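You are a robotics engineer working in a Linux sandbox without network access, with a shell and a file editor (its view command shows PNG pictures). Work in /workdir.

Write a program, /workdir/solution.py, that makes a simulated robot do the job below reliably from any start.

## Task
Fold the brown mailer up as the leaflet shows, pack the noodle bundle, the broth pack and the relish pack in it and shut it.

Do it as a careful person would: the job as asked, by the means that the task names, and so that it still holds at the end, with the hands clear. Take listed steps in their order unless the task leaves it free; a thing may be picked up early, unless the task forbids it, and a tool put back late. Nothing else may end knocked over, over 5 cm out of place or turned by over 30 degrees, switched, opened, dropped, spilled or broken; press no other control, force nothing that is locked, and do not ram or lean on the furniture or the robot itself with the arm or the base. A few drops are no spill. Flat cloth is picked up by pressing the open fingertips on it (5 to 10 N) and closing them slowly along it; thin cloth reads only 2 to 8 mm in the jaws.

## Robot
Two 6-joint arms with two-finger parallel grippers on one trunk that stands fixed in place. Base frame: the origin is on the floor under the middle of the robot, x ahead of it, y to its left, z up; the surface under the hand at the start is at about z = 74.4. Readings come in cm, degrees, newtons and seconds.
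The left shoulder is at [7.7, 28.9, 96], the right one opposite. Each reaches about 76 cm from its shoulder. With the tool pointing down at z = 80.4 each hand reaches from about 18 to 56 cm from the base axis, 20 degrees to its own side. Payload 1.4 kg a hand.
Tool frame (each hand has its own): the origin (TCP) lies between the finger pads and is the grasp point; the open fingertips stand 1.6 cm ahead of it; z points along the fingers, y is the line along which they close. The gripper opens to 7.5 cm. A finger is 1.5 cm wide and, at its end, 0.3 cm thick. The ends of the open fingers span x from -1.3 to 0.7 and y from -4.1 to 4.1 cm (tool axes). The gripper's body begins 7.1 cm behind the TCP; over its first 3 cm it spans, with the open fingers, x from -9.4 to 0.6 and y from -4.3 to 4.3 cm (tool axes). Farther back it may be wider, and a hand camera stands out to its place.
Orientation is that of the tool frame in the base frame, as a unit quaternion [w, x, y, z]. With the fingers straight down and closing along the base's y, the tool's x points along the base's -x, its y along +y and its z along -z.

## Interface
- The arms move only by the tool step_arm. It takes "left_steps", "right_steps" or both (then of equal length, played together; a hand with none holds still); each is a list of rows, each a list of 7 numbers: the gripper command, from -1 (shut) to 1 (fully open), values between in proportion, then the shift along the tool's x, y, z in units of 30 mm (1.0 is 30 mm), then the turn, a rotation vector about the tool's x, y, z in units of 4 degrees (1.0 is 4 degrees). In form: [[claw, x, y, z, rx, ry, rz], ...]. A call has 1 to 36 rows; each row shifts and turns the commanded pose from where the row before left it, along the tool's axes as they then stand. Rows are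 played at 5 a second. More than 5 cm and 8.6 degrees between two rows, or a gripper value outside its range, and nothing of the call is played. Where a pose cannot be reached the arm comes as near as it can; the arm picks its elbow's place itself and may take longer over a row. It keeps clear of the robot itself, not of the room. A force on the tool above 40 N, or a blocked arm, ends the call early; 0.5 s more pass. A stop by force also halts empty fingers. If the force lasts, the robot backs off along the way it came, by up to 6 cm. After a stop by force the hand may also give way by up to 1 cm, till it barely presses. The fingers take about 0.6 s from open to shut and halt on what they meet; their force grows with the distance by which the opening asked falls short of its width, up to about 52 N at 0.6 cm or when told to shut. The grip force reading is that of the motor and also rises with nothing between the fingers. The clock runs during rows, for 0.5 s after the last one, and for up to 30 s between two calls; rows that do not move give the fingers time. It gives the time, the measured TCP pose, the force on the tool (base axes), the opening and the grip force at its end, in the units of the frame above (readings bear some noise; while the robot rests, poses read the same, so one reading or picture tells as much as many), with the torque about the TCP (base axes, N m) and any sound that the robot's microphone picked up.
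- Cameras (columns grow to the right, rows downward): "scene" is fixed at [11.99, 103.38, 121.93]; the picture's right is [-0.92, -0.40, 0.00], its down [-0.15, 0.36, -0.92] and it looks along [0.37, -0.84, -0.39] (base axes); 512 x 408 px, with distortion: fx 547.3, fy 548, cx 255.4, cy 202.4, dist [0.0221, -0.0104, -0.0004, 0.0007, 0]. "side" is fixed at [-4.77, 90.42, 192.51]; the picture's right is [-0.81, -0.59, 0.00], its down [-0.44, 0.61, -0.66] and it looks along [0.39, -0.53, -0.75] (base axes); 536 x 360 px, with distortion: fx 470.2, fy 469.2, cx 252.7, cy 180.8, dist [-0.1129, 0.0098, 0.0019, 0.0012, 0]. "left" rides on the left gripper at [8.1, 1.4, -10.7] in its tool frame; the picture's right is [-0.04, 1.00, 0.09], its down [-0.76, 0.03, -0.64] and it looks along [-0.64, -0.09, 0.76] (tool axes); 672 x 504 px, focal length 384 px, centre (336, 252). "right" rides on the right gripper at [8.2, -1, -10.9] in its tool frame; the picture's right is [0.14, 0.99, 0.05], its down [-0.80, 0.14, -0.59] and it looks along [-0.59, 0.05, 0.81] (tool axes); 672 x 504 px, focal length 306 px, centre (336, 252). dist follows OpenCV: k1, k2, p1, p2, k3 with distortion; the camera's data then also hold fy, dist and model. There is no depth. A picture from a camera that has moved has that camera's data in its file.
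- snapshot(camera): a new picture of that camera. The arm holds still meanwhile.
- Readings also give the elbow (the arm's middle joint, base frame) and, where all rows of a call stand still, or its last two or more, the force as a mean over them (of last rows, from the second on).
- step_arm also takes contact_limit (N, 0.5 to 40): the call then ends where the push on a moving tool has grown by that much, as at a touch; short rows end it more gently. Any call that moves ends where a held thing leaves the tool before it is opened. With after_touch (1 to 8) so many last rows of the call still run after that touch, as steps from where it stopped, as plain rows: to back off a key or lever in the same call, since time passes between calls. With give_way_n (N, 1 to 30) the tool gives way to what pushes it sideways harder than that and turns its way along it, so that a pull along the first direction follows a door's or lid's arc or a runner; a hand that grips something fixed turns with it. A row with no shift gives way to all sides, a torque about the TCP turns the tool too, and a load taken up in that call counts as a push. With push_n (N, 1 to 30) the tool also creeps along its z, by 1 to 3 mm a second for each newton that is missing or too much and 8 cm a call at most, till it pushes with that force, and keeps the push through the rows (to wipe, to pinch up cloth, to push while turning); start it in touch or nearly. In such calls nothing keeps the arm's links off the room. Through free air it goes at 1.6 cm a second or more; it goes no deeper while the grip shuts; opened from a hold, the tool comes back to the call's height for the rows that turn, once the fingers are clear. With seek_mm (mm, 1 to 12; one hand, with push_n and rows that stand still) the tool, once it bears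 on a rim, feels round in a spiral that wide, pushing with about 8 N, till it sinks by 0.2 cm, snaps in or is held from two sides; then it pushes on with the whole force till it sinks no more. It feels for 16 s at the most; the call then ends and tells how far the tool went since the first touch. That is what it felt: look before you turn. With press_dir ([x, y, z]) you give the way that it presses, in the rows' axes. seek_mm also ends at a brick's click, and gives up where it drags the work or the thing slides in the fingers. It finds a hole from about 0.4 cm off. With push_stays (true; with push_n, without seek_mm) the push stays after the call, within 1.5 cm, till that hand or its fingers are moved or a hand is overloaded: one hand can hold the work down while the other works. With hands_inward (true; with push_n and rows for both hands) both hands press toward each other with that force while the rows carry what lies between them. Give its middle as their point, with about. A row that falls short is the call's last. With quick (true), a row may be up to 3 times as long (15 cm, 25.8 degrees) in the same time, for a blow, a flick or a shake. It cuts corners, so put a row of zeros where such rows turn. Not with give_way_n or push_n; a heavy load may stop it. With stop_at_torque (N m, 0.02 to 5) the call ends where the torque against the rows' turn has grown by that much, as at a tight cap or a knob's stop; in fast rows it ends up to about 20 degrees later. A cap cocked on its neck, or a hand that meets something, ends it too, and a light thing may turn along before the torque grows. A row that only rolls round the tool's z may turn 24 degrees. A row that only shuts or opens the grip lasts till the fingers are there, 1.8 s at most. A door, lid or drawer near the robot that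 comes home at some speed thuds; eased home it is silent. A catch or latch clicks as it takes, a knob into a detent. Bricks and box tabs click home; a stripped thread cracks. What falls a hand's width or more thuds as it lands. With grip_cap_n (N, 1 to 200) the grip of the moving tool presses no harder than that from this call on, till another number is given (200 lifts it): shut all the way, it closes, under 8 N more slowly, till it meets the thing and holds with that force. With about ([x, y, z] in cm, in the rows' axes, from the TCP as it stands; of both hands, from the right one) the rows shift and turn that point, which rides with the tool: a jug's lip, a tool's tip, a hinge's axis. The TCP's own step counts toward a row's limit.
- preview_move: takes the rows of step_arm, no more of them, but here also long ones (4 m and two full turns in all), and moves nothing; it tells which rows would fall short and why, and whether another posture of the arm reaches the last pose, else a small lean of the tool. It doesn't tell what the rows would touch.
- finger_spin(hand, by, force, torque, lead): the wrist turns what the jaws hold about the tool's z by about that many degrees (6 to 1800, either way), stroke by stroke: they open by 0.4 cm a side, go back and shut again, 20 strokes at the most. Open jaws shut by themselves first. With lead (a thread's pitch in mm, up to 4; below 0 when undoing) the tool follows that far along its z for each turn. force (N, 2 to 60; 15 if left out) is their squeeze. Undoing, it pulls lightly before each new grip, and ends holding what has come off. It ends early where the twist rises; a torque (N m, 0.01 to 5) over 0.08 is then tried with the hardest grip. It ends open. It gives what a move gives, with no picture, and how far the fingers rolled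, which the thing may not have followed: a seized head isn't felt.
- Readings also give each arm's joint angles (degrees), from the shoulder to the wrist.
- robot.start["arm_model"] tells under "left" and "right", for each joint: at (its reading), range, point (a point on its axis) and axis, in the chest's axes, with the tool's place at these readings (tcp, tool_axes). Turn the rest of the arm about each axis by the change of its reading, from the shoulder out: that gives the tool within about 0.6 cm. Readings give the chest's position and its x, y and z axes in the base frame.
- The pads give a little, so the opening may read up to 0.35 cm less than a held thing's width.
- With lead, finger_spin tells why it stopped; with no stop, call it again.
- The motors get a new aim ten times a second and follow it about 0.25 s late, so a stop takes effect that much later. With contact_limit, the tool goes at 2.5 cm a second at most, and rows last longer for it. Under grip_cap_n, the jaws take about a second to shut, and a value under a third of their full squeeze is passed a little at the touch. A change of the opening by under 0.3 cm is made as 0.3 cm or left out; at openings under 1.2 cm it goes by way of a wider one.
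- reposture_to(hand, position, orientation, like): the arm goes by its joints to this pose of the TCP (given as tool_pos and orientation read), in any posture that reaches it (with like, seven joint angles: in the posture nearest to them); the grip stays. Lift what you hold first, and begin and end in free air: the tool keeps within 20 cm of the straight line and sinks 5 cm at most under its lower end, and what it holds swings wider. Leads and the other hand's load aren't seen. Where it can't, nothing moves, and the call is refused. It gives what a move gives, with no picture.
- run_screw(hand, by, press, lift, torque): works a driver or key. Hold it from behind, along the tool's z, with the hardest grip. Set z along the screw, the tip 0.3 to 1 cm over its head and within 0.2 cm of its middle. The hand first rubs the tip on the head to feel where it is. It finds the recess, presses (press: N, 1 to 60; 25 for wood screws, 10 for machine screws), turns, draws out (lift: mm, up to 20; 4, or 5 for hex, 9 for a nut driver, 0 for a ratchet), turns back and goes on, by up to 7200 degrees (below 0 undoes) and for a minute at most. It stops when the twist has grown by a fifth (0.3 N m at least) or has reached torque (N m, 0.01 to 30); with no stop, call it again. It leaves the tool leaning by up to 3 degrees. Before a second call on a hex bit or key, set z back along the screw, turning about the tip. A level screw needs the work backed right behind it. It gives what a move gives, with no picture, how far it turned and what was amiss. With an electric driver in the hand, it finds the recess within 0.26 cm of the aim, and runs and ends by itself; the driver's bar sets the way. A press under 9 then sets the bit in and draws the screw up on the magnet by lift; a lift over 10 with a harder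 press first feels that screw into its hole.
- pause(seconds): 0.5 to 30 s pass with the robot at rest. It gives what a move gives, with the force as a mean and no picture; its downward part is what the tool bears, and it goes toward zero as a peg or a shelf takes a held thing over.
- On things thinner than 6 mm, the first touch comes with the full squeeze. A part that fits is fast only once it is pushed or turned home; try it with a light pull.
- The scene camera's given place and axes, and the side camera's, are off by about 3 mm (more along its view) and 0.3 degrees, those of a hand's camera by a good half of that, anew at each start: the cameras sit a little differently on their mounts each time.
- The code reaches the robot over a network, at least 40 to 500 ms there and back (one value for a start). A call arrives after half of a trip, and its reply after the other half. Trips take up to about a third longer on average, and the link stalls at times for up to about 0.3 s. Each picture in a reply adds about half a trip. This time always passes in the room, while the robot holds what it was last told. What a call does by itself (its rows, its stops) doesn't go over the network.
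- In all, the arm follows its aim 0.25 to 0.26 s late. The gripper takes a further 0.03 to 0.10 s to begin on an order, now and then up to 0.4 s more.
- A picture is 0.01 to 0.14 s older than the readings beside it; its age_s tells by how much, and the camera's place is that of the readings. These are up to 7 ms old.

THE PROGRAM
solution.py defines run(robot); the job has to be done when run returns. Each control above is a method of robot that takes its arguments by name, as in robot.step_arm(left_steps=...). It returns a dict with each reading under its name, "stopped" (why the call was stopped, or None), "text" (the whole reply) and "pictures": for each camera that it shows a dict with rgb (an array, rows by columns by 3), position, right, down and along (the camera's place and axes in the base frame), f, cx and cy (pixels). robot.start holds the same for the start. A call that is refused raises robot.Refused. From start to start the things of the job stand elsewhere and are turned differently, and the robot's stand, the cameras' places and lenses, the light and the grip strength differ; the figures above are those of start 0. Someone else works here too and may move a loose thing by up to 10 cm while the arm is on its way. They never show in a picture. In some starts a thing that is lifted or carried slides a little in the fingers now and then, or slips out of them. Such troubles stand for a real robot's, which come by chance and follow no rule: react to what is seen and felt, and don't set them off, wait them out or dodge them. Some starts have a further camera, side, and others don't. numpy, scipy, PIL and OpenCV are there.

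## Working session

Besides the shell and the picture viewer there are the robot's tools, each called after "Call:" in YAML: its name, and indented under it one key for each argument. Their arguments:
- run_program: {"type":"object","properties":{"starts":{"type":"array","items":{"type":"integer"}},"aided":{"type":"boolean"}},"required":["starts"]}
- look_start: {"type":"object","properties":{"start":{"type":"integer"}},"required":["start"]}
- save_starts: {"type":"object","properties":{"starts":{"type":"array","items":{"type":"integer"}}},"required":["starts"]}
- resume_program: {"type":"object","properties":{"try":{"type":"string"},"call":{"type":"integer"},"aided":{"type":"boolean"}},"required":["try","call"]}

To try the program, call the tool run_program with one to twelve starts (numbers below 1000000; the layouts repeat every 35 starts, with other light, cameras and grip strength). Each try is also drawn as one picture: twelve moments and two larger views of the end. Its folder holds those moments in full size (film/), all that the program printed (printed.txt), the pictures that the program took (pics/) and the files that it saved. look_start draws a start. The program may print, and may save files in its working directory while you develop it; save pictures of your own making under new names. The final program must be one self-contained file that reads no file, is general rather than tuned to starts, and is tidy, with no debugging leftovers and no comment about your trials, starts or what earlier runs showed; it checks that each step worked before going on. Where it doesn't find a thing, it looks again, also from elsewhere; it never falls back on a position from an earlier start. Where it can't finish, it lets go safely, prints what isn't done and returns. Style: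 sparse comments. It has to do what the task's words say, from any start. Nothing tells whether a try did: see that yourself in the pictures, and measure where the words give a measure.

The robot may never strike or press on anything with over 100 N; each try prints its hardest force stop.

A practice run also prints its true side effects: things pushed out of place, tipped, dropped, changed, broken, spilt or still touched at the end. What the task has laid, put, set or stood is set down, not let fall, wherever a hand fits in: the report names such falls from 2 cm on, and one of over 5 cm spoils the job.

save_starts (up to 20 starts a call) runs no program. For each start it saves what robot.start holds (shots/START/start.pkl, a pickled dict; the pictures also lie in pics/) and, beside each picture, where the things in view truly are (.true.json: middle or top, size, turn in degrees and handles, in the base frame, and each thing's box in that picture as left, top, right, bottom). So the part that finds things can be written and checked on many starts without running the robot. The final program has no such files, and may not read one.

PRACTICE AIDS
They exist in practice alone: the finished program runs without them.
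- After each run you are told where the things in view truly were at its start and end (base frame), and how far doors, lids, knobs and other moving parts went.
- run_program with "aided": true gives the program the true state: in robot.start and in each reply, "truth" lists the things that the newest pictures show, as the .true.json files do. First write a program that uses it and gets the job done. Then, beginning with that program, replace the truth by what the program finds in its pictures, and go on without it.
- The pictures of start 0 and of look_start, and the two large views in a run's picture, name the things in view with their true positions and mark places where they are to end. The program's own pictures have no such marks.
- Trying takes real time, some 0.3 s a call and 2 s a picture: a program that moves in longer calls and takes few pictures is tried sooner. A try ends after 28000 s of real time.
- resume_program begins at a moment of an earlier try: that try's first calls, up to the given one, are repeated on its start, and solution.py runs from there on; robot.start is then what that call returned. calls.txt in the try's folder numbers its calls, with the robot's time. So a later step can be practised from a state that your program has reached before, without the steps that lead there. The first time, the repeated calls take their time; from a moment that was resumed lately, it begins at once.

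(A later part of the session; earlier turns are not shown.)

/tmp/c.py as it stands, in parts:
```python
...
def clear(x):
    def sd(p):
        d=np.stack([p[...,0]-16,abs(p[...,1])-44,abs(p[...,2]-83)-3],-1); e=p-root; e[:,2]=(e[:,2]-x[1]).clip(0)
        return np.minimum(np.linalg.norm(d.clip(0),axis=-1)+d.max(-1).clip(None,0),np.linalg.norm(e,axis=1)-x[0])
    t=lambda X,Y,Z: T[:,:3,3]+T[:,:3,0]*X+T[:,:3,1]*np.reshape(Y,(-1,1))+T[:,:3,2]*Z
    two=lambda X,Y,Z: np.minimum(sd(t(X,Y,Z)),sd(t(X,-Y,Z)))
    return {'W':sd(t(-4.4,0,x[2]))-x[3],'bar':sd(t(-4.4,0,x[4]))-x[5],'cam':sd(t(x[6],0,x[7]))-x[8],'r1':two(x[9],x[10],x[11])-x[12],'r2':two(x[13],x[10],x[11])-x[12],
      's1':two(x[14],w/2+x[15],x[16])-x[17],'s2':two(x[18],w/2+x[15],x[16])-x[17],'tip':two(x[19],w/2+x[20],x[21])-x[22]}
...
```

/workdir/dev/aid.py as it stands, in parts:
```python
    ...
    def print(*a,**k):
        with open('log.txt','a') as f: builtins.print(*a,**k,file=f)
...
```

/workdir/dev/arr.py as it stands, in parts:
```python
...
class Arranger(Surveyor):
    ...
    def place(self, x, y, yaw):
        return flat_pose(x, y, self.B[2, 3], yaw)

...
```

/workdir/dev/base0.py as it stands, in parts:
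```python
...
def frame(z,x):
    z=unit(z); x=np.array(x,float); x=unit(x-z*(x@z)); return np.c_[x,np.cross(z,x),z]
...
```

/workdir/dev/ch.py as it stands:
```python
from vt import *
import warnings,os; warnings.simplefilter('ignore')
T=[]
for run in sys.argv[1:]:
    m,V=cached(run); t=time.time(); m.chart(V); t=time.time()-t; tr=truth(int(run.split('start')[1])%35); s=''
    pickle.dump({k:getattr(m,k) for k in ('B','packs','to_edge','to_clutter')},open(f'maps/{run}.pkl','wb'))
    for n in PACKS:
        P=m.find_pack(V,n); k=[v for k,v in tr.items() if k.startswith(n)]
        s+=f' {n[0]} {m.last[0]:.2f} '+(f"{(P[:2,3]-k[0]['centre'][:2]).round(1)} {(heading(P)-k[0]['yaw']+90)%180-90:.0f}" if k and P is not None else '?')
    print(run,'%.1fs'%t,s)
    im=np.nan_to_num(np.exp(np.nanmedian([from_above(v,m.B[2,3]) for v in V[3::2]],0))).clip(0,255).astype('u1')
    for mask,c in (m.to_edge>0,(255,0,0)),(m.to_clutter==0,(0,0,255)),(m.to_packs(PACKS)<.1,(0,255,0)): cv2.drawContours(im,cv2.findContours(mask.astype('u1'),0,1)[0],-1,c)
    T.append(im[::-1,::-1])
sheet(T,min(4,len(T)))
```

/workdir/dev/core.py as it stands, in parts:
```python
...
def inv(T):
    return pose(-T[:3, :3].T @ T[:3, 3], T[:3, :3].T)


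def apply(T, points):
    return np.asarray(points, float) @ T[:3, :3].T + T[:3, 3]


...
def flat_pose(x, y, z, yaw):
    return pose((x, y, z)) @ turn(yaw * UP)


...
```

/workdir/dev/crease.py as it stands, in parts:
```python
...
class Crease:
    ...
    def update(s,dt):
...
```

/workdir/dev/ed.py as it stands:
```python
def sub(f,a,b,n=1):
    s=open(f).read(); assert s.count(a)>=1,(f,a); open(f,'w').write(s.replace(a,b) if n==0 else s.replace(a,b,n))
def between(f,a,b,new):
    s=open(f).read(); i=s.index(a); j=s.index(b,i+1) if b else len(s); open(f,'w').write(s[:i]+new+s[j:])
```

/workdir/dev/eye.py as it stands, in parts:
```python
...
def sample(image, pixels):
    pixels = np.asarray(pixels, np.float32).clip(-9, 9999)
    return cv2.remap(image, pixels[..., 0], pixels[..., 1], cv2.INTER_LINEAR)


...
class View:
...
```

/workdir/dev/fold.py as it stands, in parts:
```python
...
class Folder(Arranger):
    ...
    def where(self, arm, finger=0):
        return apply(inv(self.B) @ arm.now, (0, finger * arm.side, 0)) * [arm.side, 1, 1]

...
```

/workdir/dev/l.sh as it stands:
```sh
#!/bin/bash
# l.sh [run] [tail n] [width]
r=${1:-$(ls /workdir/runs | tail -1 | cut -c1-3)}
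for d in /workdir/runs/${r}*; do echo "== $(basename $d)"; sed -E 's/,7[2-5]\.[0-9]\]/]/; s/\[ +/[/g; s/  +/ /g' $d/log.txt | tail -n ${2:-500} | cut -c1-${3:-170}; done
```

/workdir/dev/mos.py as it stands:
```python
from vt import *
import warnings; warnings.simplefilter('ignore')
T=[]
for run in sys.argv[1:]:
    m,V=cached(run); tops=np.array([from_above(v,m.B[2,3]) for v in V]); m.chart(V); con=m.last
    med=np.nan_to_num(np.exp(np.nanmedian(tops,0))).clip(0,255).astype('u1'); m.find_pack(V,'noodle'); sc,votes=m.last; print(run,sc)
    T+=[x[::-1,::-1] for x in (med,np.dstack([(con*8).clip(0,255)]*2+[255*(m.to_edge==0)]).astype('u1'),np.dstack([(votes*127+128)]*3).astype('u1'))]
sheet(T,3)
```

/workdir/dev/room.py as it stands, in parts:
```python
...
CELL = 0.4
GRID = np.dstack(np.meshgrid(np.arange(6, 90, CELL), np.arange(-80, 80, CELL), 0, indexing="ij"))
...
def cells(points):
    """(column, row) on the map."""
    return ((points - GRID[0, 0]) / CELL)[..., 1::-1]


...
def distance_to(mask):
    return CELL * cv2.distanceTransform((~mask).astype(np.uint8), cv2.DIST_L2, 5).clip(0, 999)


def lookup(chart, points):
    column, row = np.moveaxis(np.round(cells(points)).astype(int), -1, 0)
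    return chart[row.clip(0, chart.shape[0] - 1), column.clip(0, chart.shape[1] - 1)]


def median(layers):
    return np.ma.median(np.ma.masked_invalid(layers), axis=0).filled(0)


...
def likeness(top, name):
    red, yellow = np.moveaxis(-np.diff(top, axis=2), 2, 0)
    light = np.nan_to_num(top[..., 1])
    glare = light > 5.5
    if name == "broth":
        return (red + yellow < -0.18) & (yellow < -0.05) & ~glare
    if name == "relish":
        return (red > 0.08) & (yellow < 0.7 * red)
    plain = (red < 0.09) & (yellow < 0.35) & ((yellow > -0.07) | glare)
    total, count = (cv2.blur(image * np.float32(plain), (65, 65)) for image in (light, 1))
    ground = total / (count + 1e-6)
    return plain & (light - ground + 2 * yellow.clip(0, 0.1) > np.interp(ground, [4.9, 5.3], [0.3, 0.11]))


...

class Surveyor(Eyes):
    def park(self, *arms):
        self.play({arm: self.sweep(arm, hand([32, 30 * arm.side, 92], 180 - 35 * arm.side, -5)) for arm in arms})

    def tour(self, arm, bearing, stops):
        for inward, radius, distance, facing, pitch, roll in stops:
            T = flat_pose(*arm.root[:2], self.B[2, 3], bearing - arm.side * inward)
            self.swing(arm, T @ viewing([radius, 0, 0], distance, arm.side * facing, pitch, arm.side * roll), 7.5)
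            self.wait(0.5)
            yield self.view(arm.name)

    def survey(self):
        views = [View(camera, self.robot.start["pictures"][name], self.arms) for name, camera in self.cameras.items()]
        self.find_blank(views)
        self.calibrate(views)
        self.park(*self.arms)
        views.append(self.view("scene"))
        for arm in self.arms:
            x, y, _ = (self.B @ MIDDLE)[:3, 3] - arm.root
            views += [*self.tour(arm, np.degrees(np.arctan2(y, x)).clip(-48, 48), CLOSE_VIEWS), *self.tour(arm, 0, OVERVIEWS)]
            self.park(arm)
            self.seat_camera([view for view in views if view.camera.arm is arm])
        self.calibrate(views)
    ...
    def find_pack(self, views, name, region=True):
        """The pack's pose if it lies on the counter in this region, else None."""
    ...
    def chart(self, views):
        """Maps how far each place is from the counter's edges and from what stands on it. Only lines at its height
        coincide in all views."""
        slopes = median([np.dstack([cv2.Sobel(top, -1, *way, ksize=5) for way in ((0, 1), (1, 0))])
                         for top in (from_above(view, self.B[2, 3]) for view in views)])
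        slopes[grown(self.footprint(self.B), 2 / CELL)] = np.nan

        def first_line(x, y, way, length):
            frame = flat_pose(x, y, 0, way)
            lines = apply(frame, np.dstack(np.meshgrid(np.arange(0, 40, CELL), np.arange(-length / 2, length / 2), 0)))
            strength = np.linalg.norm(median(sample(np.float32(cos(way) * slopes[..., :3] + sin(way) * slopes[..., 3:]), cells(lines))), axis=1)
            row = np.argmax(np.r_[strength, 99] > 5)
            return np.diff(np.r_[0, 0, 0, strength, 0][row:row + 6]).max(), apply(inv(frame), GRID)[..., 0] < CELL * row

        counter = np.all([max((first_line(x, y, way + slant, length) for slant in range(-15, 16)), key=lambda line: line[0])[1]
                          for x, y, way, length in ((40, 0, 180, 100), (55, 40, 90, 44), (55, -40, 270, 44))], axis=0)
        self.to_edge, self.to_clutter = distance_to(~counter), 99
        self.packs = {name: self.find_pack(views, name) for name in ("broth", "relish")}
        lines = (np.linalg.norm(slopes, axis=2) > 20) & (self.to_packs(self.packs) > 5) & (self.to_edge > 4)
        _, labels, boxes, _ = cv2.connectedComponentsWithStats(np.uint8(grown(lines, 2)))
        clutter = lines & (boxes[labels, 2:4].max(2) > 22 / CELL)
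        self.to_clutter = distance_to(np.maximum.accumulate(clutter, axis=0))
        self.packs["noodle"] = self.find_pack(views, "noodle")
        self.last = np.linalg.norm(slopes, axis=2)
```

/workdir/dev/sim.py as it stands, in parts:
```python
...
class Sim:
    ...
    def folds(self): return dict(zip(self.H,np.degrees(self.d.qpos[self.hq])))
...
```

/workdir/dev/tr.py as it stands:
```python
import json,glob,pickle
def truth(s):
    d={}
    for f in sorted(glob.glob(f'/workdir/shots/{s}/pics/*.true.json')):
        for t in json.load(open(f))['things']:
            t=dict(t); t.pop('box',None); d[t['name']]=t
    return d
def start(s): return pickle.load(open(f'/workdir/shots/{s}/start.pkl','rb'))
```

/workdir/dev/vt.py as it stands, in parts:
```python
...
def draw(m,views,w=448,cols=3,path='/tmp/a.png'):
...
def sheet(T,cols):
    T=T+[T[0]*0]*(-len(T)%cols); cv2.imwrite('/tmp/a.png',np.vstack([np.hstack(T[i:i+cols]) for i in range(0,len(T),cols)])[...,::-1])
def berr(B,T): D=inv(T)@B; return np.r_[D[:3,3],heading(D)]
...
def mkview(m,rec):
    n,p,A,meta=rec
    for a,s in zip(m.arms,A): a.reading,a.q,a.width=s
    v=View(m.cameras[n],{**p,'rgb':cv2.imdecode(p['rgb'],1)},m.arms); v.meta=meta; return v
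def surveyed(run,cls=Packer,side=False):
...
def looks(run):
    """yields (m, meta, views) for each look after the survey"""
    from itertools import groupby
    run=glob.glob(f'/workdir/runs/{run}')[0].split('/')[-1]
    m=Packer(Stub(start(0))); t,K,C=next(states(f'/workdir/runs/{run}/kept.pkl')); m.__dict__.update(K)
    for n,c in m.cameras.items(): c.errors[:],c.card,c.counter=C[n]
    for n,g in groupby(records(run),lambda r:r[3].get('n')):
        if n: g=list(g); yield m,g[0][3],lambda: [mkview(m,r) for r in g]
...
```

Call:
run_program:
  starts: [3,23,32]
  aided: true

```text
start 3: the program ran to its end; ended at 1105 s after 648 calls; force stops 0; side effects: kit box front is still touched; kit box flap is still touched; picture: runs/056_start3/film.png
truly, at the start (base frame, cm): brown mailer middle [46.5, 5.7, 73.7], turned 37.0 degrees; noodle bundle middle [48.6, -21.8, 74.3], turned 161.0 degrees; brown mailer inside top [46.3, 6.0, 73.9], turned 37.0 degrees; broth pack middle [39.7, 41.5, 74.4], turned 52.0 degrees; relish pack middle [38.0, -39.1, 74.4], turned -92.0 degrees; brown mailer left lid wing middle [26.4, 13.1, 73.7], turned to 0.0 degrees (shut 90.0, open 0.0); brown mailer left back ear middle [31.1, 5.2, 73.7], turned to 0.0 degrees (shut 90.0, open 0.0); brown mailer lid middle [35.6, 20.0, 73.7], turned to -0.0 degrees (shut 90.0, open 0.0); brown mailer back wall middle [41.0, 12.9, 73.7], turned to -0.0 degrees (shut 90.0, open 0.0); brown mailer tuck flap middle [30.5, 26.8, 73.7], turned to -0.0 degrees (shut 90.0, open 0.0); brown mailer left outer wall middle [35.8, -2.5, 73.7], turned to -0.0 degrees (shut 90.0, open 0.0); brown mailer left wall top middle [33.0, -4.6, 73.7], turned to -0.0 degrees (shut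 90.0, open 0.0); brown mailer left inner wall middle [30.2, -6.7, 73.7], turned to -0.0 degrees (shut 90.0, open 0.0); brown mailer right lid wing middle [44.8, 27.0, 73.7], turned to 0.0 degrees (shut 90.0, open 0.0); brown mailer right back ear middle [51.1, 20.4, 73.7], turned to 0.0 degrees (shut 90.0, open 0.0); brown mailer left front ear middle [41.9, -9.0, 73.7], turned to -0.0 degrees (shut 90.0, open 0.0)
truly, at the end (base frame, cm): brown mailer middle [43.2, 2.1, 73.7], turned -89.0 degrees; noodle bundle middle [42.8, -0.3, 74.6], turned -92.0 degrees; brown mailer inside top [43.6, 2.1, 73.9], turned -89.0 degrees; relish pack middle [43.0, 1.9, 77.8], turned 87.0 degrees; brown mailer left lid wing middle [42.7, 10.8, 81.1], turned to 103.3 degrees (shut 90.0, open 0.0); brown mailer tuck flap middle [36.7, 1.9, 84.7], turned to 57.9 degrees (shut 90.0, open 0.0); brown mailer lid middle [44.1, 2.1, 83.0], turned to 57.6 degrees (shut 90.0, open 0.0); brown mailer left wall top middle [43.0, 12.1, 80.1], turned to 81.1 degrees (shut 90.0, open 0.0); brown mailer front wall middle [37.4, 2.0, 76.8], turned to 91.2 degrees (shut 90.0, open 0.0); brown mailer left front ear middle [39.8, 12.0, 76.7], turned to 89.5 degrees (shut 90.0, open 0.0); brown mailer left inner wall middle [43.0, 11.7, 77.0], turned to 98.2 degrees (shut 90.0, open 0.0); brown mailer left outer wall middle [43.0, 12.5, 76.9], turned to 89.6 degrees (shut 90.0, open 0.0); brown mailer left back ear middle [46.2, 12.2, 76.7], turned to 89.5 degrees (shut 90.0, open 0.0); brown mailer back wall middle [49.1, 2.2, 76.9], turned to 91.2 degrees (shut 90.0, open 0.0); brown mailer right lid wing middle [43.1, -6.6, 81.1], turned to 103.2 degrees (shut 90.0, open 0.0); brown mailer right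 wall top middle [43.5, -7.9, 80.1], turned to 81.1 degrees (shut 90.0, open 0.0)
truly, parts that move: brown mailer left lid wing turns from 90 (shut) to 0 (open) degrees: 0 at the start, -4.1 to 172 on the way, 103.3 at the end; brown mailer left back ear turns from 90 (shut) to 0 (open) degrees: 0 at the start, 0 to 150 on the way, 89.5 at the end; brown mailer lid turns from 90 (shut) to 0 (open) degrees: -0 at the start, -3 to 57.6 on the way, 57.6 at the end; brown mailer back wall turns from 90 (shut) to 0 (open) degrees: -0 at the start, -0 to 138.6 on the way, 91.2 at the end; brown mailer tuck flap turns from 90 (shut) to 0 (open) degrees: -0 at the start, -0 to 85.6 on the way, 57.9 at the end; brown mailer left outer wall turns from 90 (shut) to 0 (open) degrees: -0 at the start, -1.1 to 90.4 on the way, 89.6 at the end; brown mailer left wall top turns from 90 (shut) to 0 (open) degrees: -0 at the start, -0.1 to 98.5 on the way, 81.1 at the end; brown mailer left inner wall turns from 90 (shut) to 0 (open) degrees: -0 at the start, -0 to 106.7 on the way, 98.2 at the end

start 23: the program ran to its end; ended at 169 s after 105 calls; force stops 0; side effects: none; picture: runs/056_start23/film.png
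truly, at the start (base frame, cm): brown mailer middle [42.2, -20.1, 74.6], turned -13.0 degrees; noodle bundle middle [24.3, -42.8, 75.2], turned -109.0 degrees; brown mailer inside top [42.3, -19.7, 74.7], turned -13.0 degrees; broth pack middle [43.4, 31.7, 75.2], turned -98.0 degrees; relish pack middle [40.8, -41.3, 75.2], turned 4.0 degrees; brown mailer left back ear middle [31.8, -8.6, 74.6], turned to 0.0 degrees (shut 90.0, open 0.0); brown mailer left lid wing middle [34.9, 0.0, 74.6], turned to 0.0 degrees (shut 90.0, open 0.0); brown mailer left wall top middle [25.6, -16.3, 74.6], turned to 0.0 degrees (shut 90.0, open 0.0); brown mailer left inner wall middle [22.3, -15.6, 74.6], turned to 0.0 degrees (shut 90.0, open 0.0); brown mailer left outer wall middle [29.0, -17.1, 74.6], turned to -0.0 degrees (shut 90.0, open 0.0); brown mailer left front ear middle [27.9, -26.0, 74.6], turned to -0.0 degrees (shut 90.0, open 0.0); brown mailer lid middle [46.1, -2.5, 74.6], turned to -0.0 degrees (shut 90.0, open 0.0); brown mailer back wall middle [44.2, -11.2, 74.6], turned to -0.0 degrees (shut 90.0, open 0.0); brown mailer front wall middle [40.2, -28.9, 74.6], turned to 0.0 degrees (shut 90.0, open 0.0); brown mailer tuck flap middle [48.0, 5.8, 74.6], turned to -0.0 degrees (shut 90.0, open 0.0); brown mailer right lid wing middle [57.4, -5.0, 74.6], turned to 0.0 degrees (shut 90.0, open 0.0)
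truly, at the end (base frame, cm): brown mailer middle [42.2, -20.1, 74.6], turned -13.0 degrees; noodle bundle middle [24.3, -42.8, 75.2], turned -109.0 degrees; brown mailer inside top [42.3, -19.7, 74.7], turned -13.0 degrees; broth pack middle [43.4, 31.7, 75.2], turned -98.0 degrees; relish pack middle [40.8, -41.3, 75.2], turned 4.0 degrees; brown mailer left front ear middle [27.9, -26.0, 74.6], turned to -0.0 degrees (shut 90.0, open 0.0); brown mailer front wall middle [40.2, -28.9, 74.6], turned to 0.0 degrees (shut 90.0, open 0.0); brown mailer left outer wall middle [29.0, -17.1, 74.6], turned to -0.0 degrees (shut 90.0, open 0.0); brown mailer left wall top middle [25.6, -16.3, 74.6], turned to 0.0 degrees (shut 90.0, open 0.0); brown mailer left inner wall middle [22.3, -15.6, 74.6], turned to 0.0 degrees (shut 90.0, open 0.0); brown mailer right front ear middle [52.5, -31.5, 74.6], turned to -0.0 degrees (shut 90.0, open 0.0); brown mailer left back ear middle [31.8, -8.6, 74.6], turned to 0.0 degrees (shut 90.0, open 0.0); brown mailer back wall middle [44.2, -11.2, 74.6], turned to -0.0 degrees (shut 90.0, open 0.0); brown mailer right outer wall middle [55.4, -23.0, 74.6], turned to -0.0 degrees (shut 90.0, open 0.0); brown mailer right wall top middle [58.8, -23.8, 74.6], turned to 0.0 degrees (shut 90.0, open 0.0); brown mailer tuck flap middle [48.0, 5.8, 74.6], turned to -0.0 degrees (shut 90.0, open 0.0)
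truly, parts that move: brown mailer left back ear turns from 90 (shut) to 0 (open) degrees: 0 at the start, 0 to 0 on the way, 0 at the end; brown mailer left lid wing turns from 90 (shut) to 0 (open) degrees: 0 at the start, 0 to 0 on the way, 0 at the end; brown mailer left wall top turns from 90 (shut) to 0 (open) degrees: 0 at the start, 0 to 0 on the way, 0 at the end; brown mailer left inner wall turns from 90 (shut) to 0 (open) degrees: 0 at the start, 0 to 0 on the way, 0 at the end; brown mailer left outer wall turns from 90 (shut) to 0 (open) degrees: -0 at the start, -0 to -0 on the way, -0 at the end; brown mailer left front ear turns from 90 (shut) to 0 (open) degrees: -0 at the start, -0 to -0 on the way, -0 at the end; brown mailer lid turns from 90 (shut) to 0 (open) degrees: -0 at the start, -0 to -0 on the way, -0 at the end; brown mailer back wall turns from 90 (shut) to 0 (open) degrees: -0 at the start, -0 to -0 on the way, -0 at the end

start 32: the program ran to its end; ended at 279 s after 197 calls; force stops 0; side effects: kit box front is still touched; picture: runs/056_start32/film.png
truly, at the start (base frame, cm): brown mailer middle [30.6, -4.2, 73.5], turned -99.0 degrees; noodle bundle middle [41.6, 29.7, 74.2], turned 54.0 degrees; brown mailer inside top [31.0, -4.2, 73.7], turned -99.0 degrees; broth pack middle [18.7, -42.8, 74.2], turned -96.0 degrees; relish pack middle [32.3, -34.9, 74.2], turned 8.0 degrees; brown mailer front wall middle [21.7, -2.7, 73.5], turned to 0.0 degrees (shut 90.0, open 0.0); brown mailer left front ear middle [23.9, 9.8, 73.5], turned to -0.0 degrees (shut 90.0, open 0.0); brown mailer left outer wall middle [32.9, 9.2, 73.5], turned to -0.0 degrees (shut 90.0, open 0.0); brown mailer back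 wall middle [39.6, -5.6, 73.5], turned to -0.0 degrees (shut 90.0, open 0.0); brown mailer left wall top middle [33.4, 12.6, 73.5], turned to 0.0 degrees (shut 90.0, open 0.0); brown mailer left back ear middle [41.5, 6.8, 73.5], turned to 0.0 degrees (shut 90.0, open 0.0); brown mailer left inner wall middle [34.0, 16.0, 73.5], turned to 0.0 degrees (shut 90.0, open 0.0); brown mailer right front ear middle [19.8, -15.1, 73.5], turned to -0.0 degrees (shut 90.0, open 0.0); brown mailer right outer wall middle [28.4, -17.5, 73.5], turned to -0.0 degrees (shut 90.0, open 0.0); brown mailer right back ear middle [37.4, -18.1, 73.5], turned to 0.0 degrees (shut 90.0, open 0.0); brown mailer right inner wall middle [27.3, -24.3, 73.5], turned to 0.0 degrees (shut 90.0, open 0.0)
truly, at the end (base frame, cm): brown mailer middle [36.3, -3.5, 73.6], turned -116.0 degrees; noodle bundle middle [41.4, 45.6, 74.2], turned 24.0 degrees; brown mailer inside top [36.7, -3.7, 73.7], turned -116.0 degrees; broth pack middle [30.5, -46.4, 74.2], turned -35.0 degrees; relish pack middle [43.7, -43.7, 74.2], turned -20.0 degrees; brown mailer right front ear middle [23.1, -11.0, 75.2], turned to 0.0 degrees (shut 90.0, open 0.0); brown mailer front wall middle [28.7, 0.3, 75.2], turned to 32.7 degrees (shut 90.0, open 0.0); brown mailer right outer wall middle [30.3, -15.6, 73.6], turned to 0.0 degrees (shut 90.0, open 0.0); brown mailer right wall top middle [28.7, -18.7, 73.6], turned to 0.0 degrees (shut 90.0, open 0.0); brown mailer right inner wall middle [27.2, -21.8, 73.6], turned to -0.0 degrees (shut 90.0, open 0.0); brown mailer right back ear middle [38.7, -18.8, 73.6], turned to 0.0 degrees (shut 90.0, open 0.0); brown mailer left front ear middle [34.4, 11.6, 75.2], turned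 to 0.0 degrees (shut 90.0, open 0.0); brown mailer back wall middle [44.4, -7.5, 73.6], turned to -0.0 degrees (shut 90.0, open 0.0); brown mailer left outer wall middle [42.3, 8.6, 73.6], turned to 0.0 degrees (shut 90.0, open 0.0); brown mailer left wall top middle [43.9, 11.7, 73.6], turned to 0.1 degrees (shut 90.0, open 0.0); brown mailer left back ear middle [49.9, 3.8, 73.6], turned to 0.0 degrees (shut 90.0, open 0.0)
truly, parts that move: brown mailer front wall turns from 90 (shut) to 0 (open) degrees: 0 at the start, 0 to 64.5 on the way, 32.7 at the end; brown mailer left front ear turns from 90 (shut) to 0 (open) degrees: -0 at the start, -0 to -0 on the way, 0 at the end; brown mailer left outer wall turns from 90 (shut) to 0 (open) degrees: -0 at the start, -0 to 0.1 on the way, 0 at the end; brown mailer back wall turns from 90 (shut) to 0 (open) degrees: -0 at the start, -0 to -0 on the way, -0 at the end; brown mailer left wall top turns from 90 (shut) to 0 (open) degrees: 0 at the start, 0 to 0.2 on the way, 0.1 at the end; brown mailer left back ear turns from 90 (shut) to 0 (open) degrees: 0 at the start, 0 to 0 on the way, 0 at the end; brown mailer left inner wall turns from 90 (shut) to 0 (open) degrees: 0 at the start, 0 to 0 on the way, 0 at the end; brown mailer right front ear turns from 90 (shut) to 0 (open) degrees: -0 at the start, -0 to -0 on the way, 0 at the end
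```

```bash
cd /workdir/dev; ./l.sh 056_start23 8 220; ./l.sh 056_start32 24 200; grep -n "crease_front" ../runs/056_start3/log.txt | head -1; sed -E 's/,7[2-5]\.[0-9]\]/]/; s/\[ +/[/g; s/  +/ /g' ../runs/056_start3/log.txt | awk '/^behind/{f=1} f' | cut -c1-160
```

```text
== 056_start23
surveyed [0.1 -0.1 0.2] 0.0 t122 box[42.2,-20.1]-13/0
FAILED the noodle pack is not to be seen t169 box[42.2,-20.1]-13/0
== 056_start32
shelved 6.8 t138 box[30.6,-4.2]-99/0 |r [42.7 6.7 0.7] F[-1 -2 3] w4.79/6
*broth False [30.1 -47. ] -35 [30.5, -46.4] -35.0 0 0.94
*relish False [32. -35.3] 9 [32.3, -34.9] 8.0 0 0.91
picked t156 box[30.6,-4.2]-99/0 |r [30.5 6.5 0.5] F[0 0 1] w3.94/5
shelved 6.0 t162 box[30.6,-4.2]-99/0 |r [37.7 18.9 0.7] F[0 0 1] w3.94/5
*relish False [43.5 -44.4] -18 [43.7, -43.7] -20.0 0 0.92
*noodle False [41.4 29.4] 53 [41.6, 29.7] 54.0 0 0.74
picked t182 box[30.6,-4.2]-99/0 |l [-34.9 5.5 0.5] F[0 0 1] w3.88/10
shelved 6.0 t189 box[30.6,-4.2]-99/0 |l [-50.7 2.8 0.7] F[1 -1 3] w3.88/6
*noodle False [41.3 45.1] 26 [41.4, 45.6] 24.0 0 0.75
*moved e(0.0,0.0,-0) t200 box[30.6,-4.2]-99/0
slid t209 box[35.0,-4.0]-114/0 |l [-14. 0.8 0.5] F[3 -6 15] |r [12.9 18.2 0.6] F[4 -3 11]
*slide_blank e(-0.0,0.0,0) t211 box[35.2,-3.9]-114/0
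*moved e(0.1,0.0,0) t214 box[35.2,-3.9]-114/0
slid t221 box[36.2,-3.5]-116/0 |l [-4.4 -9.1 0.4] F[5 0 10] |r [12.4 18.4 0.6] F[4 0 10]
*slide_blank e(0.0,0.1,0) t223 box[36.2,-3.5]-116/0
squeeze t241 box[36.2,-3.5]-116/0 |r [5.2 -8.8 -0.3] F[-1 -3 28] w7.34/8
rocked t247 box[36.2,-3.5]-116/0 F33 |r [4.7 -8.1 1.8] F[0 -4 28] w6.73/8
*pinch_up e(-0.1,-0.1,0) t250 box[36.2,-3.5]-116/0 F13
squeeze t264 box[36.0,-3.4]-116/0 |r [5.1 -8.9 -0.2] F[0 -3 29] w6.70/7
rocked t269 box[36.2,-3.5]-116/0 F64 |r [4.6 -7.8 2.7] F[-1 -3 19] w5.44/6
*pinch_up e(-0.1,-0.1,0) t274 box[36.3,-3.5]-116/0 F33
 !! 279 right hand out of reach, approached as far as the arm can: row 2 (row 2: the arm would meet the robot's body; short by 1.3 cm and 2.0 degrees)
FAILED a move fell short t279 box[36.3,-3.5]-116/0
60:*crease_front e(-0.2,-0.1,-0) dLFe8 t562 box[40.0,0.8,73.7]-90/0 F87 LFe-12 RFe-12
behind t534 box[40.0,0.8]-90/0 F49 Lo1 Lt1 |r [5.7 -10.5 3.5] F[1 -2 1]
over t555 box[40.0,0.8]-90/0 F146 LFe-26 RFe-26 |r [5.7 -1.3 3.4] F[0 -4 8] |l [-5. 2.3 0.4] F[-1 -1 24]
*crease_front e(-0.2,-0.1,-0) dLFe8 t562 box[40.0,0.8]-90/0 F87 LFe-12 RFe-12
*take_front e(-0.1,-0.0,0) t574 box[40.3,0.8]-90/0 F89
behind t580 box[40.3,0.8]-90/0 |r [14.1 -8.4 2.4] F[1 0 0]
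half t590 box[40.4,0.9]-89/0 RFe80 |r [11.2 -1.9 2.7] F[1 -1 0]
over t598 box[40.4,0.9]-89/0 RFe155 |r [6.6 -3.9 2.4] F[-1 3 0]
*ear e(0.0,0.0,-0) t601 box[40.4,0.9]-89/0 RFe88
behind t609 box[40.4,0.9]-89/0 |r [14.4 8.9 2.5] F[1 1 0]
half t618 box[40.4,0.9]-89/0 B86 RBe80 |r [11.2 2.9 3.1] F[1 2 0]
over t626 box[40.4,0.9]-89/0 B70 RBe150 |r [6.5 4.7 2.9] F[1 -1 1]
*ear e(0.1,0.1,0) t628 box[40.4,0.9]-89/0 RBe85
*take_front e(-0.0,0.0,-0) t646 box[40.6,0.8]-89/0 Lo0
behind t653 box[40.6,0.8]-89/0 |l [-14.1 -8.3 2.4] F[-1 -1 1]
half t663 box[40.6,0.8]-90/0 LFe82 |l [-11.1 -1.5 2.7] F[-1 -2 0]
over t671 box[40.6,0.8]-90/0 LFe152 |l [-6.4 -3.7 2.4] F[0 2 -1]
*ear e(0.1,0.1,0) t674 box[40.6,0.8]-90/0 LFe87
behind t682 box[40.6,0.8]-90/0 |l [-14.4 8.6 2.7] F[0 -1 0]
half t690 box[40.6,0.8]-89/0 LBe80 B89 |l [-11.1 2.7 3. ] F[-1 1 0]
over t698 box[40.6,0.8]-89/0 B71 LBe150 |l [-6.1 4.4 2.7] F[-1 -1 0]
*ear e(0.0,0.1,-0) t701 box[40.6,0.8]-89/0 LBe86
under t716 box[40.9,0.9]-90/15 |l [-22.1 -2.1 0.6] F[0 0 0]
roll t722 box[40.9,0.6]-90/0 F90 Lo56 Lt7 Li6 |l [-17. -2.2 6.8] F[-1 1 -1]
roll t725 box[40.9,0.6]-90/0 LFe90 LBe95 Lo90 Lt40 Li13 |l [-9.6 -2.1 5.9] F[-4 0 0]
roll t728 box[40.9,0.6]-90/0 LFe87 LBe86 Lo44 Lt17 Li1 |l [-18.9 -2.2 5.7] F[0 0 -2] w4.56/0
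*raise_side e(-0.1,-0.1,-0) t728 box[40.9,0.6]-90/0
*prop_back e(-0.0,-0.1,0) t735 box[40.9,0.6]-90/0 F87
ear held t746 box[41.0,0.7]-90/0 RBe90 |r [10. 3.5 4.9] F[1 0 1] w0.20/58
*prop_back e(0.0,-0.2,0) t748 box[41.3,0.9]-91/0 B89 RBe88
roll t753 box[41.3,0.9]-91/0 LBe87 Lo60 |l [-16.2 -2. 6.8] F[-1 1 1]
roll t756 box[39.5,-0.7]-81/0 LFe90 LBe90 RBe99 Lo90 Lt28 Li5 |l [-10.6 1.3 5.8] F[-1 0 -1]
roll t758 box[40.0,-1.4]-82/0 Lt75 Li9 Lw-4 |l [-10.3 1.6 5.8] F[-3 -3 6]
closing t762 box[41.2,-1.0]-89/0 RBe94 Lo89 Lt98 Li62 Lw16 |l [-10.2 1.4 4.2] F[-6 0 6] w3.03/9
 !! 765 stopped in row 3 (left hand): the held thing left the tool; the commanded pose is now the measured one
shut t769 box[41.0,-0.5]-89/0 Lt96 Li66 Lw3 |l [-9.4 0.4 3.1] F[-2 -1 7] w1.97/58
rocked t770 box[41.0,-0.1]-89/0 RBe92 Lt79 Li91 |l [-9.7 0.4 3.2] F[6 1 3] w1.63/58
rocked t773 box[41.0,-0.2]-90/0 Lo90 Lt74 Li107 B87 |l [-9.8 0.2 3.3] F[-5 0 6] w0.88/58
 !! 776 heard: click, click
down t776 box[41.0,-0.3]-89/0 Lt81 Li100 |l [-10.1 -0.1 1.6] F[3 1 7] w1.02/6
*lock_side e(0.2,0.3,-0) t781 box[43.2,1.0]-101/1 RBe80 Lo90 Li98
*second_side e(0.1,0.1,0) t794 box[44.9,0.6]-103/0 B89
*take_front e(-0.2,0.0,-0) t806 box[45.0,0.5]-103/0 F89
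under t818 box[45.1,0.7]-103/13 F91 |r [22.3 -1.5 0.6] F[1 0 1]
roll t824 box[45.2,0.7]-103/1 RBe86 Ro55 Rt7 Ri6 |r [17.1 -1.7 6.8] F[2 1 -1]
roll t827 box[45.2,0.8]-103/0 F90 RFe90 RBe90 Ro90 Rt40 Ri12 |r [9.8 -1.7 5.5] F[4 0 1]
roll t830 box[45.2,0.8]-103/0 RFe88 RBe85 Ro45 Rt18 Ri1 |r [19. -1.6 5.8] F[-1 0 0] w4.93/0
*raise_side e(-0.1,0.1,0) t830 box[45.2,0.8]-103/0
roll t834 box[45.2,0.8]-103/0 RBe86 Ro59 |r [16.3 -1.7 7. ] F[1 0 0]
roll t837 box[45.2,0.8]-103/0 RFe90 RBe90 Ro90 Rt47 Ri10 |r [9.5 -1.9 5.6] F[3 -1 1]
roll t840 box[45.3,0.8]-103/0 Rt99 |r [8.6 -1.7 4.5] F[1 0 1] w4.59/0
closing t844 box[45.3,0.8]-103/0 Ri56 |r [8.9 -1.5 2.4] F[0 -1 2]
shut t849 box[45.3,0.8]-103/0 Ro89 Rt94 Ri68 |r [9.1 -1.5 2.2] F[4 -2 7] w2.24/55
rocked t851 box[45.4,0.7]-104/1 Rt74 Ri99 |r [9.6 -1.4 2.2] F[-5 0 8] w1.56/56
rocked t854 box[45.6,0.9]-102/1 Ro90 Rt75 Ri105 |r [9.8 -1.5 2.5] F[7 1 4] w0.95/51
 !! 858 heard: click, click
down t858 box[45.5,1.0]-103/0 F89 Rt81 Ri99 |r [10. -1.9 0.6] F[-2 1 9] w0.88/30
*lock_side e(0.0,0.2,-0) t863 box[45.5,1.0]-103/0 Ro90 Ri98
*tow e(0.1,0.1,-0) t871 box[41.8,1.1]-92/2 F88
*noodle False [53.2 -44. ] -15 [50.8, -43.4] 163.0 0 0.81
picked t898 box[41.7,1.2]-91/0 F89 lid-1 |r [45. 12.4 0.8] F[-1 0 0] w3.94/9
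down t910 box[41.8,1.2]-91/0 |r [0.4 0.2 1.2] F[1 -1 0] w3.94/9
*pack e(-0.1,0.0,-0) t917 box[41.7,1.2]-92/0
*broth False [40.5 45. ] 24 [40.3, 44.9] 23.0 0 0.98
picked t934 box[41.7,1.2]-92/0 |l [-43.7 -2.5 0.5] F[0 0 2] w4.59/8
down t945 box[41.7,1.2]-92/0 |l [-0.1 -0. 2.6] F[0 0 1] w4.59/9
*pack e(-0.1,-0.0,0) t952 box[41.7,1.2]-92/0
*relish False [38.8 -44.1] -18 [38.0, -43.9] -25.0 0 0.95
picked t972 box[41.7,1.2]-92/0 |r [45.4 -1.8 0.6] F[1 0 0] w4.32/7
down t983 box[41.7,1.2]-92/0 |r [-0.1 0.3 4.3] F[-1 0 0] w4.32/7
*pack e(-0.1,-0.0,0) t989 box[41.7,1.2]-92/0
*take_lid e(-0.1,0.1,-0) t998 box[41.7,1.3]-92/0 lid0
pressing t1006 box[41.5,1.2]-91/0 Lw28 Rw1 B90 |l [-12.5 6.8 11.4] F[-2 4 2]
pressing t1009 box[41.6,1.3]-91/0 Lw104 |l [-8.3 5.2 11.5] F[-2 0 1]
pressing t1011 box[41.7,1.3]-92/0 Lw138 |l [-6.1 4.6 11.4] F[-2 1 0]
pressing t1014 box[41.6,1.4]-92/0 lid-0 Lw172 |l [-6.3 5.9 11.5] F[-1 -2 2]
clamped t1021 box[41.6,1.4]-92/0 |l [-6.4 5.9 11.3] F[0 -3 7] w0.65/18
*leave_lid e(-0.2,0.1,0) dLw-222 dRw27 t1026 box[41.6,1.4]-92/0
pressing t1033 box[41.4,1.5]-93/0 Rw28 |r [12.4 7.1 11.5] F[2 4 0]
pressing t1035 box[41.4,1.5]-93/0 Rw103 |r [8.4 5.3 11.4] F[1 1 0]
pressing t1038 box[41.6,1.3]-92/0 Rw138 |r [6. 4.6 11.6] F[2 -1 1]
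pressing t1040 box[41.5,1.3]-92/0 Rw172 |r [6.2 5.9 11.5] F[0 -1 0]
clamped t1048 box[41.5,1.3]-92/0 |r [6.3 5.9 11.4] F[1 2 7] w0.65/17
*leave_lid e(-0.1,0.0,-1) dLw7 t1053 box[41.5,1.3]-92/0 Lw104
*leave_lid e(-0.1,0.1,-0) t1060 box[41.5,1.4]-92/0 Rw104
*fold_tuck e(0.5,0.6,0) OVERRIDE t1074 box[41.6,1.4]-92/4 lid-2 tuck85
stage t1084 box[41.6,1.4]-92/3 B89 lid-3 |l [-3. 4.9 15.8] F[0 2 1]
left t1091 box[42.8,1.6]-94/0 B90 lid1 tuck50 |l [-3. 3.4 16. ] F[0 1 0]
stage t1094 box[42.8,1.6]-94/0 lid0 tuck56 |l [-3.3 3.6 13.6] F[-1 -4 3]
stage t1096 box[43.3,1.4]-89/0 lid2 tuck53 |l [-3.1 3. 13.8] F[1 -1 3] w5.44/4
astride t1097 box[43.3,1.4]-89/0 |l [-3. 3. 13.8] F[2 1 1]
lid t1100 box[43.1,2.0]-88/0 B91 lid33 tuck56 |l [-3.1 -0.2 11.1] F[1 1 3]
lid t1102 box[43.0,2.3]-88/0 lid55 |l [-3.1 -1.8 8.5] F[0 0 3]
lid t1104 box[43.2,2.1]-89/0 F91 lid58 tuck58 |l [-3.1 -1.9 8.8] F[-1 -2 7]
FAILED the left hand cannot reach [40. 5.9 78. ] [43. 51. 152. -91. 94. -79.] t1104 box[43.2,2.1]-89/0
```

```bash
cd /workdir/dev && cat > /tmp/l1.py <<'E'
from vt import *
T=[]
for m,M,V in looks('056_start3'):
    if M['tag']=='fold_tuck':
        m.B=M['T']; m.folds=dict(M['folds']); m.folds.update(M['F']); T+=draw(m,V(),w=520,path=None)
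    if M['pack']=='noodle': N=V(); B=M['B']
T+=[cv2.resize((v.rgb*(.6+.4*v.clear[...,None])).clip(0,255).astype('u1'),(520,390)) for v in N]
m.B=B; m.find_pack(N,'noodle'); i,j=cells(np.array([50.8,-43.4,0]))[::-1].astype(int); T.append(cv2.resize(np.dstack([m.last[1][i-30:i+30,j-40:j+40]*127+128]*3).astype('u1')[::-1,::-1],(520,390)))
sheet(T,3)
E
./py /tmp/l1.py; cp /tmp/a.png /tmp/b.png; ./py mos.py 056_start23
```

```text
056_start23 1.2508513e-16
```

View /tmp/b.png

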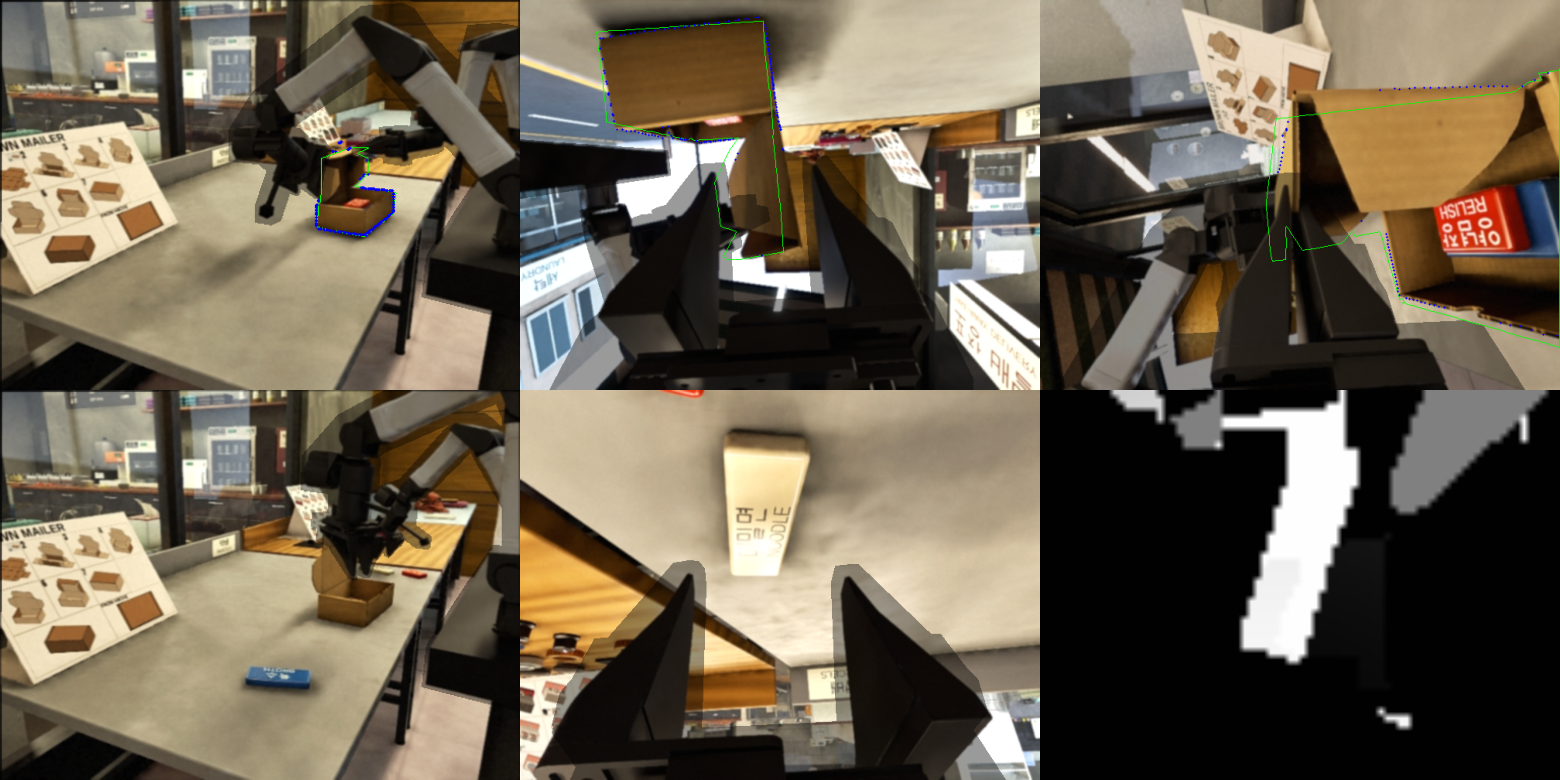

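View /tmp/a.png

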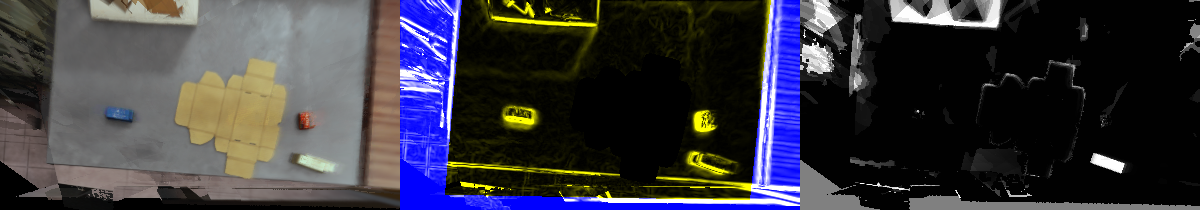

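```bash
cd /workdir/dev && python3 - <<'E'
from ed import *
between('room.py','        def first_line(','        self.to_edge, self.to_clutter = ','''        def strengths(frame, length):
            lines = apply(frame, np.dstack(np.meshgrid(np.arange(0, 40, CELL), np.arange(-length / 2, length / 2), 0)))
            across = np.float32(frame[0, 0] * slopes[..., :3] + frame[1, 0] * slopes[..., 3:])
            return np.r_[np.linalg.norm(median(sample(across, cells(lines))), axis=1), 7]

        def up_to_first_line(x, y, way, length):
            frames = [flat_pose(x, y, 0, way + slant) for slant in range(-15, 16)]
            strength = np.array([strengths(frame, length) for frame in frames])
            first = np.argmax(strength.max(0) > 6)
            best = strength[:, first:first + 10].max(1).argmax()
            return apply(inv(frames[best]), GRID)[..., 0] < CELL * np.argmax(strength[best] > 6)

        counter = up_to_first_line(40, 0, 180, 100) & up_to_first_line(55, 40, 90, 44) & up_to_first_line(55, -40, 270, 44)
''')
sub('room.py','(self.to_edge > 4)\n','(self.to_edge > 4) & (GRID[..., 0] > 45)\n')
sub('room.py','''    ground = total / (count + 1e-6)
''','''    sheen = cv2.morphologyEx(np.nan_to_num(top[..., 1], nan=9), cv2.MORPH_OPEN, np.ones((17, 17)))
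    ground = np.maximum(total / (count + 1e-6), sheen)
''')
sub('room.py','''class Surveyor(Eyes):
''','''class Surveyor(Eyes):
    to_edge = to_clutter = np.full(GRID.shape[:2], 99.0)

    def view(self, name):
        """Brown counts for the mailer only in front of the counter; the room has wood in it."""
        view = super().view(name)
        eye = view.place()
        pixels = 4 * np.indices(view.votes.shape[::-1]).T + 1.5
        rays = np.dstack([(pixels - view.centre) / view.f, np.ones(view.votes.shape)]) @ eye[:3, :3].T
        behind = eye[:3, 3] + rays * (self.B - eye)[2, 3] / np.minimum(rays[..., 2:], -0.01)
        bare = lookup(np.minimum(self.to_edge, self.to_clutter) * (GRID[..., 0] < 89), behind) > 0
        view.votes = np.where(bare, view.votes, view.votes.clip(max=0.1))
        return view

''')
sub('room.py','self.to_edge, self.to_clutter = distance_to(~counter), 99','self.to_edge = distance_to(~counter)')
sub('vt.py','''    v=View(m.cameras[n],{**p,'rgb':cv2.imdecode(p['rgb'],1)},m.arms); v.meta''','''    m.robot.snapshot=lambda camera:{'pictures':{n:{**p,'rgb':cv2.imdecode(p['rgb'],1)}}}; v=m.view(n); v.meta''')
E
./py ch.py 056_start23 054_start3 054_start28 054_start32 053_start18 053_start7 051_start33 051_start10
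cat > pe.py <<'E'
from vt import *
for run in sys.argv[1:]:
  s=run
  for m,M,V in looks(run):
    if M['pack'] and M['T']:
        m.B=M['B']; c=apply(m.off,M['T']['centre']); near=np.linalg.norm((GRID-c)[...,:2],axis=2)<15
        P=m.find_pack(V(),M['pack'],near); e=berr(P,flat_pose(*c,M['T']['yaw'])) if P is not None else np.full(4,99); s+=f" {M['pack'][0]}({e[0]:.1f},{e[1]:.1f},{(e[3]+90)%180-90:.0f}){m.last[0]:.2f}"
  print(s)
E
./py pe.py 056_start3 056_start32 054_start28 053_start7 053_start18; grep -E "tuck|astride|^stage|^left|^lid|^press|^gone|^home" ../runs/049_start7/log.txt | tail -16 | cut -c1-150
```

```text
056_start23 3.2s  n 0.86 [ 0.3 -0.5] 0 b 0.92 [ 0.3 -0.1] -1 r 0.80 [ 0.2 -0.2] -1
054_start3 3.3s  n 0.63 [ 0.7 -0.2] -0 b 0.99 [ 0.1 -0. ] 0 r 0.98 [ 0.4 -0.1] 2
054_start28 3.4s  n 0.95 [-0.1  0.3] -0 b 0.91 [-0.7 -0. ] -0 r 0.82 [-0.5  0.3] 1
054_start32 3.3s  n 0.71 [ 0.  -0.3] -1 b 0.90 [-0.5 -0.3] -0 r 0.96 [-0.3 -0.4] -1
053_start18 3.1s  n 0.91 [ 0.7 -0.2] -0 b 1.00 [ 0.3 -0.5] 0 r 0.96 [ 0.1 -0.4] 0
053_start7 3.1s  n 0.91 [ 0.2 -0.2] 1 b 1.00 [0.2 0.1] 0 r 0.99 [ 0. -0.] -0
051_start33 3.2s  n 0.93 [0.1 0. ] -0 b 0.99 [-0.3 -0. ] -0 r 0.90 [-1.   0.1] -2
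051_start10 3.3s  n 0.92 [ 0.  -0.2] 0 b 0.95 [-0.2  0.1] -1 r 0.98 [0.1 0.1] -1
056_start3 b(0.4,-0.0,1)0.97 b(0.4,-0.0,1)0.99 r(0.6,-0.3,1)0.96 r(-1.6,-0.1,10)0.79 r(0.3,0.2,1)1.00 r(0.3,-0.0,-4)0.95 r(0.5,-0.0,0)0.98 n(-0.8,-0.2,0)0.76 n(-1.1,-0.1,-0)0.72 n(-1.2,0.0,0)0.85 b(0.3,0.0,1)0.98 r(0.4,0.1,7)0.95
056_start32 b(-0.2,0.0,0)1.00 b(0.8,-0.2,-0)0.99 b(0.1,-0.2,0)0.94 r(0.1,-0.1,1)0.91 r(0.3,-0.2,2)0.92 n(0.1,0.0,-1)0.74 n(0.0,-0.2,2)0.75
054_start28 n(0.2,-0.0,0)0.95 n(-0.2,-0.0,-0)0.97 b(0.4,-0.2,1)0.95 b(0.5,0.0,1)0.97 r(0.2,-0.1,-8)0.77 r(0.3,0.1,-4)0.84 r(-0.3,-0.0,-1)1.00
053_start7 n(0.4,0.2,1)0.94 n(0.9,0.4,-0)0.98 r(-0.5,-0.1,0)0.99 r(-0.3,-0.3,1)0.98
053_start18 b(2.0,-1.5,1)1.00 b(-0.5,-0.2,1)1.00 b(-0.9,0.0,-1)0.83 r(0.4,-0.2,3)0.99 r(-0.6,0.1,1)0.88
look t675 box[43.9,4.1,75.0]-95/0 F90 RBe90 Lt82 Li97 Ro90 Rt82 Ri98 lid66 tuck114 Lw103 Rw103 B91
gone t679 box[43.9,4.1,75.0]-95/0 lid70 tuck103 |r [5.4 1.1 8.5] F[0 1 4]
home t682 box[43.3,3.8,75.0]-98/0 lid91 tuck88 |r [5.7 0.8 6.4] F[ 3 0 21]
```

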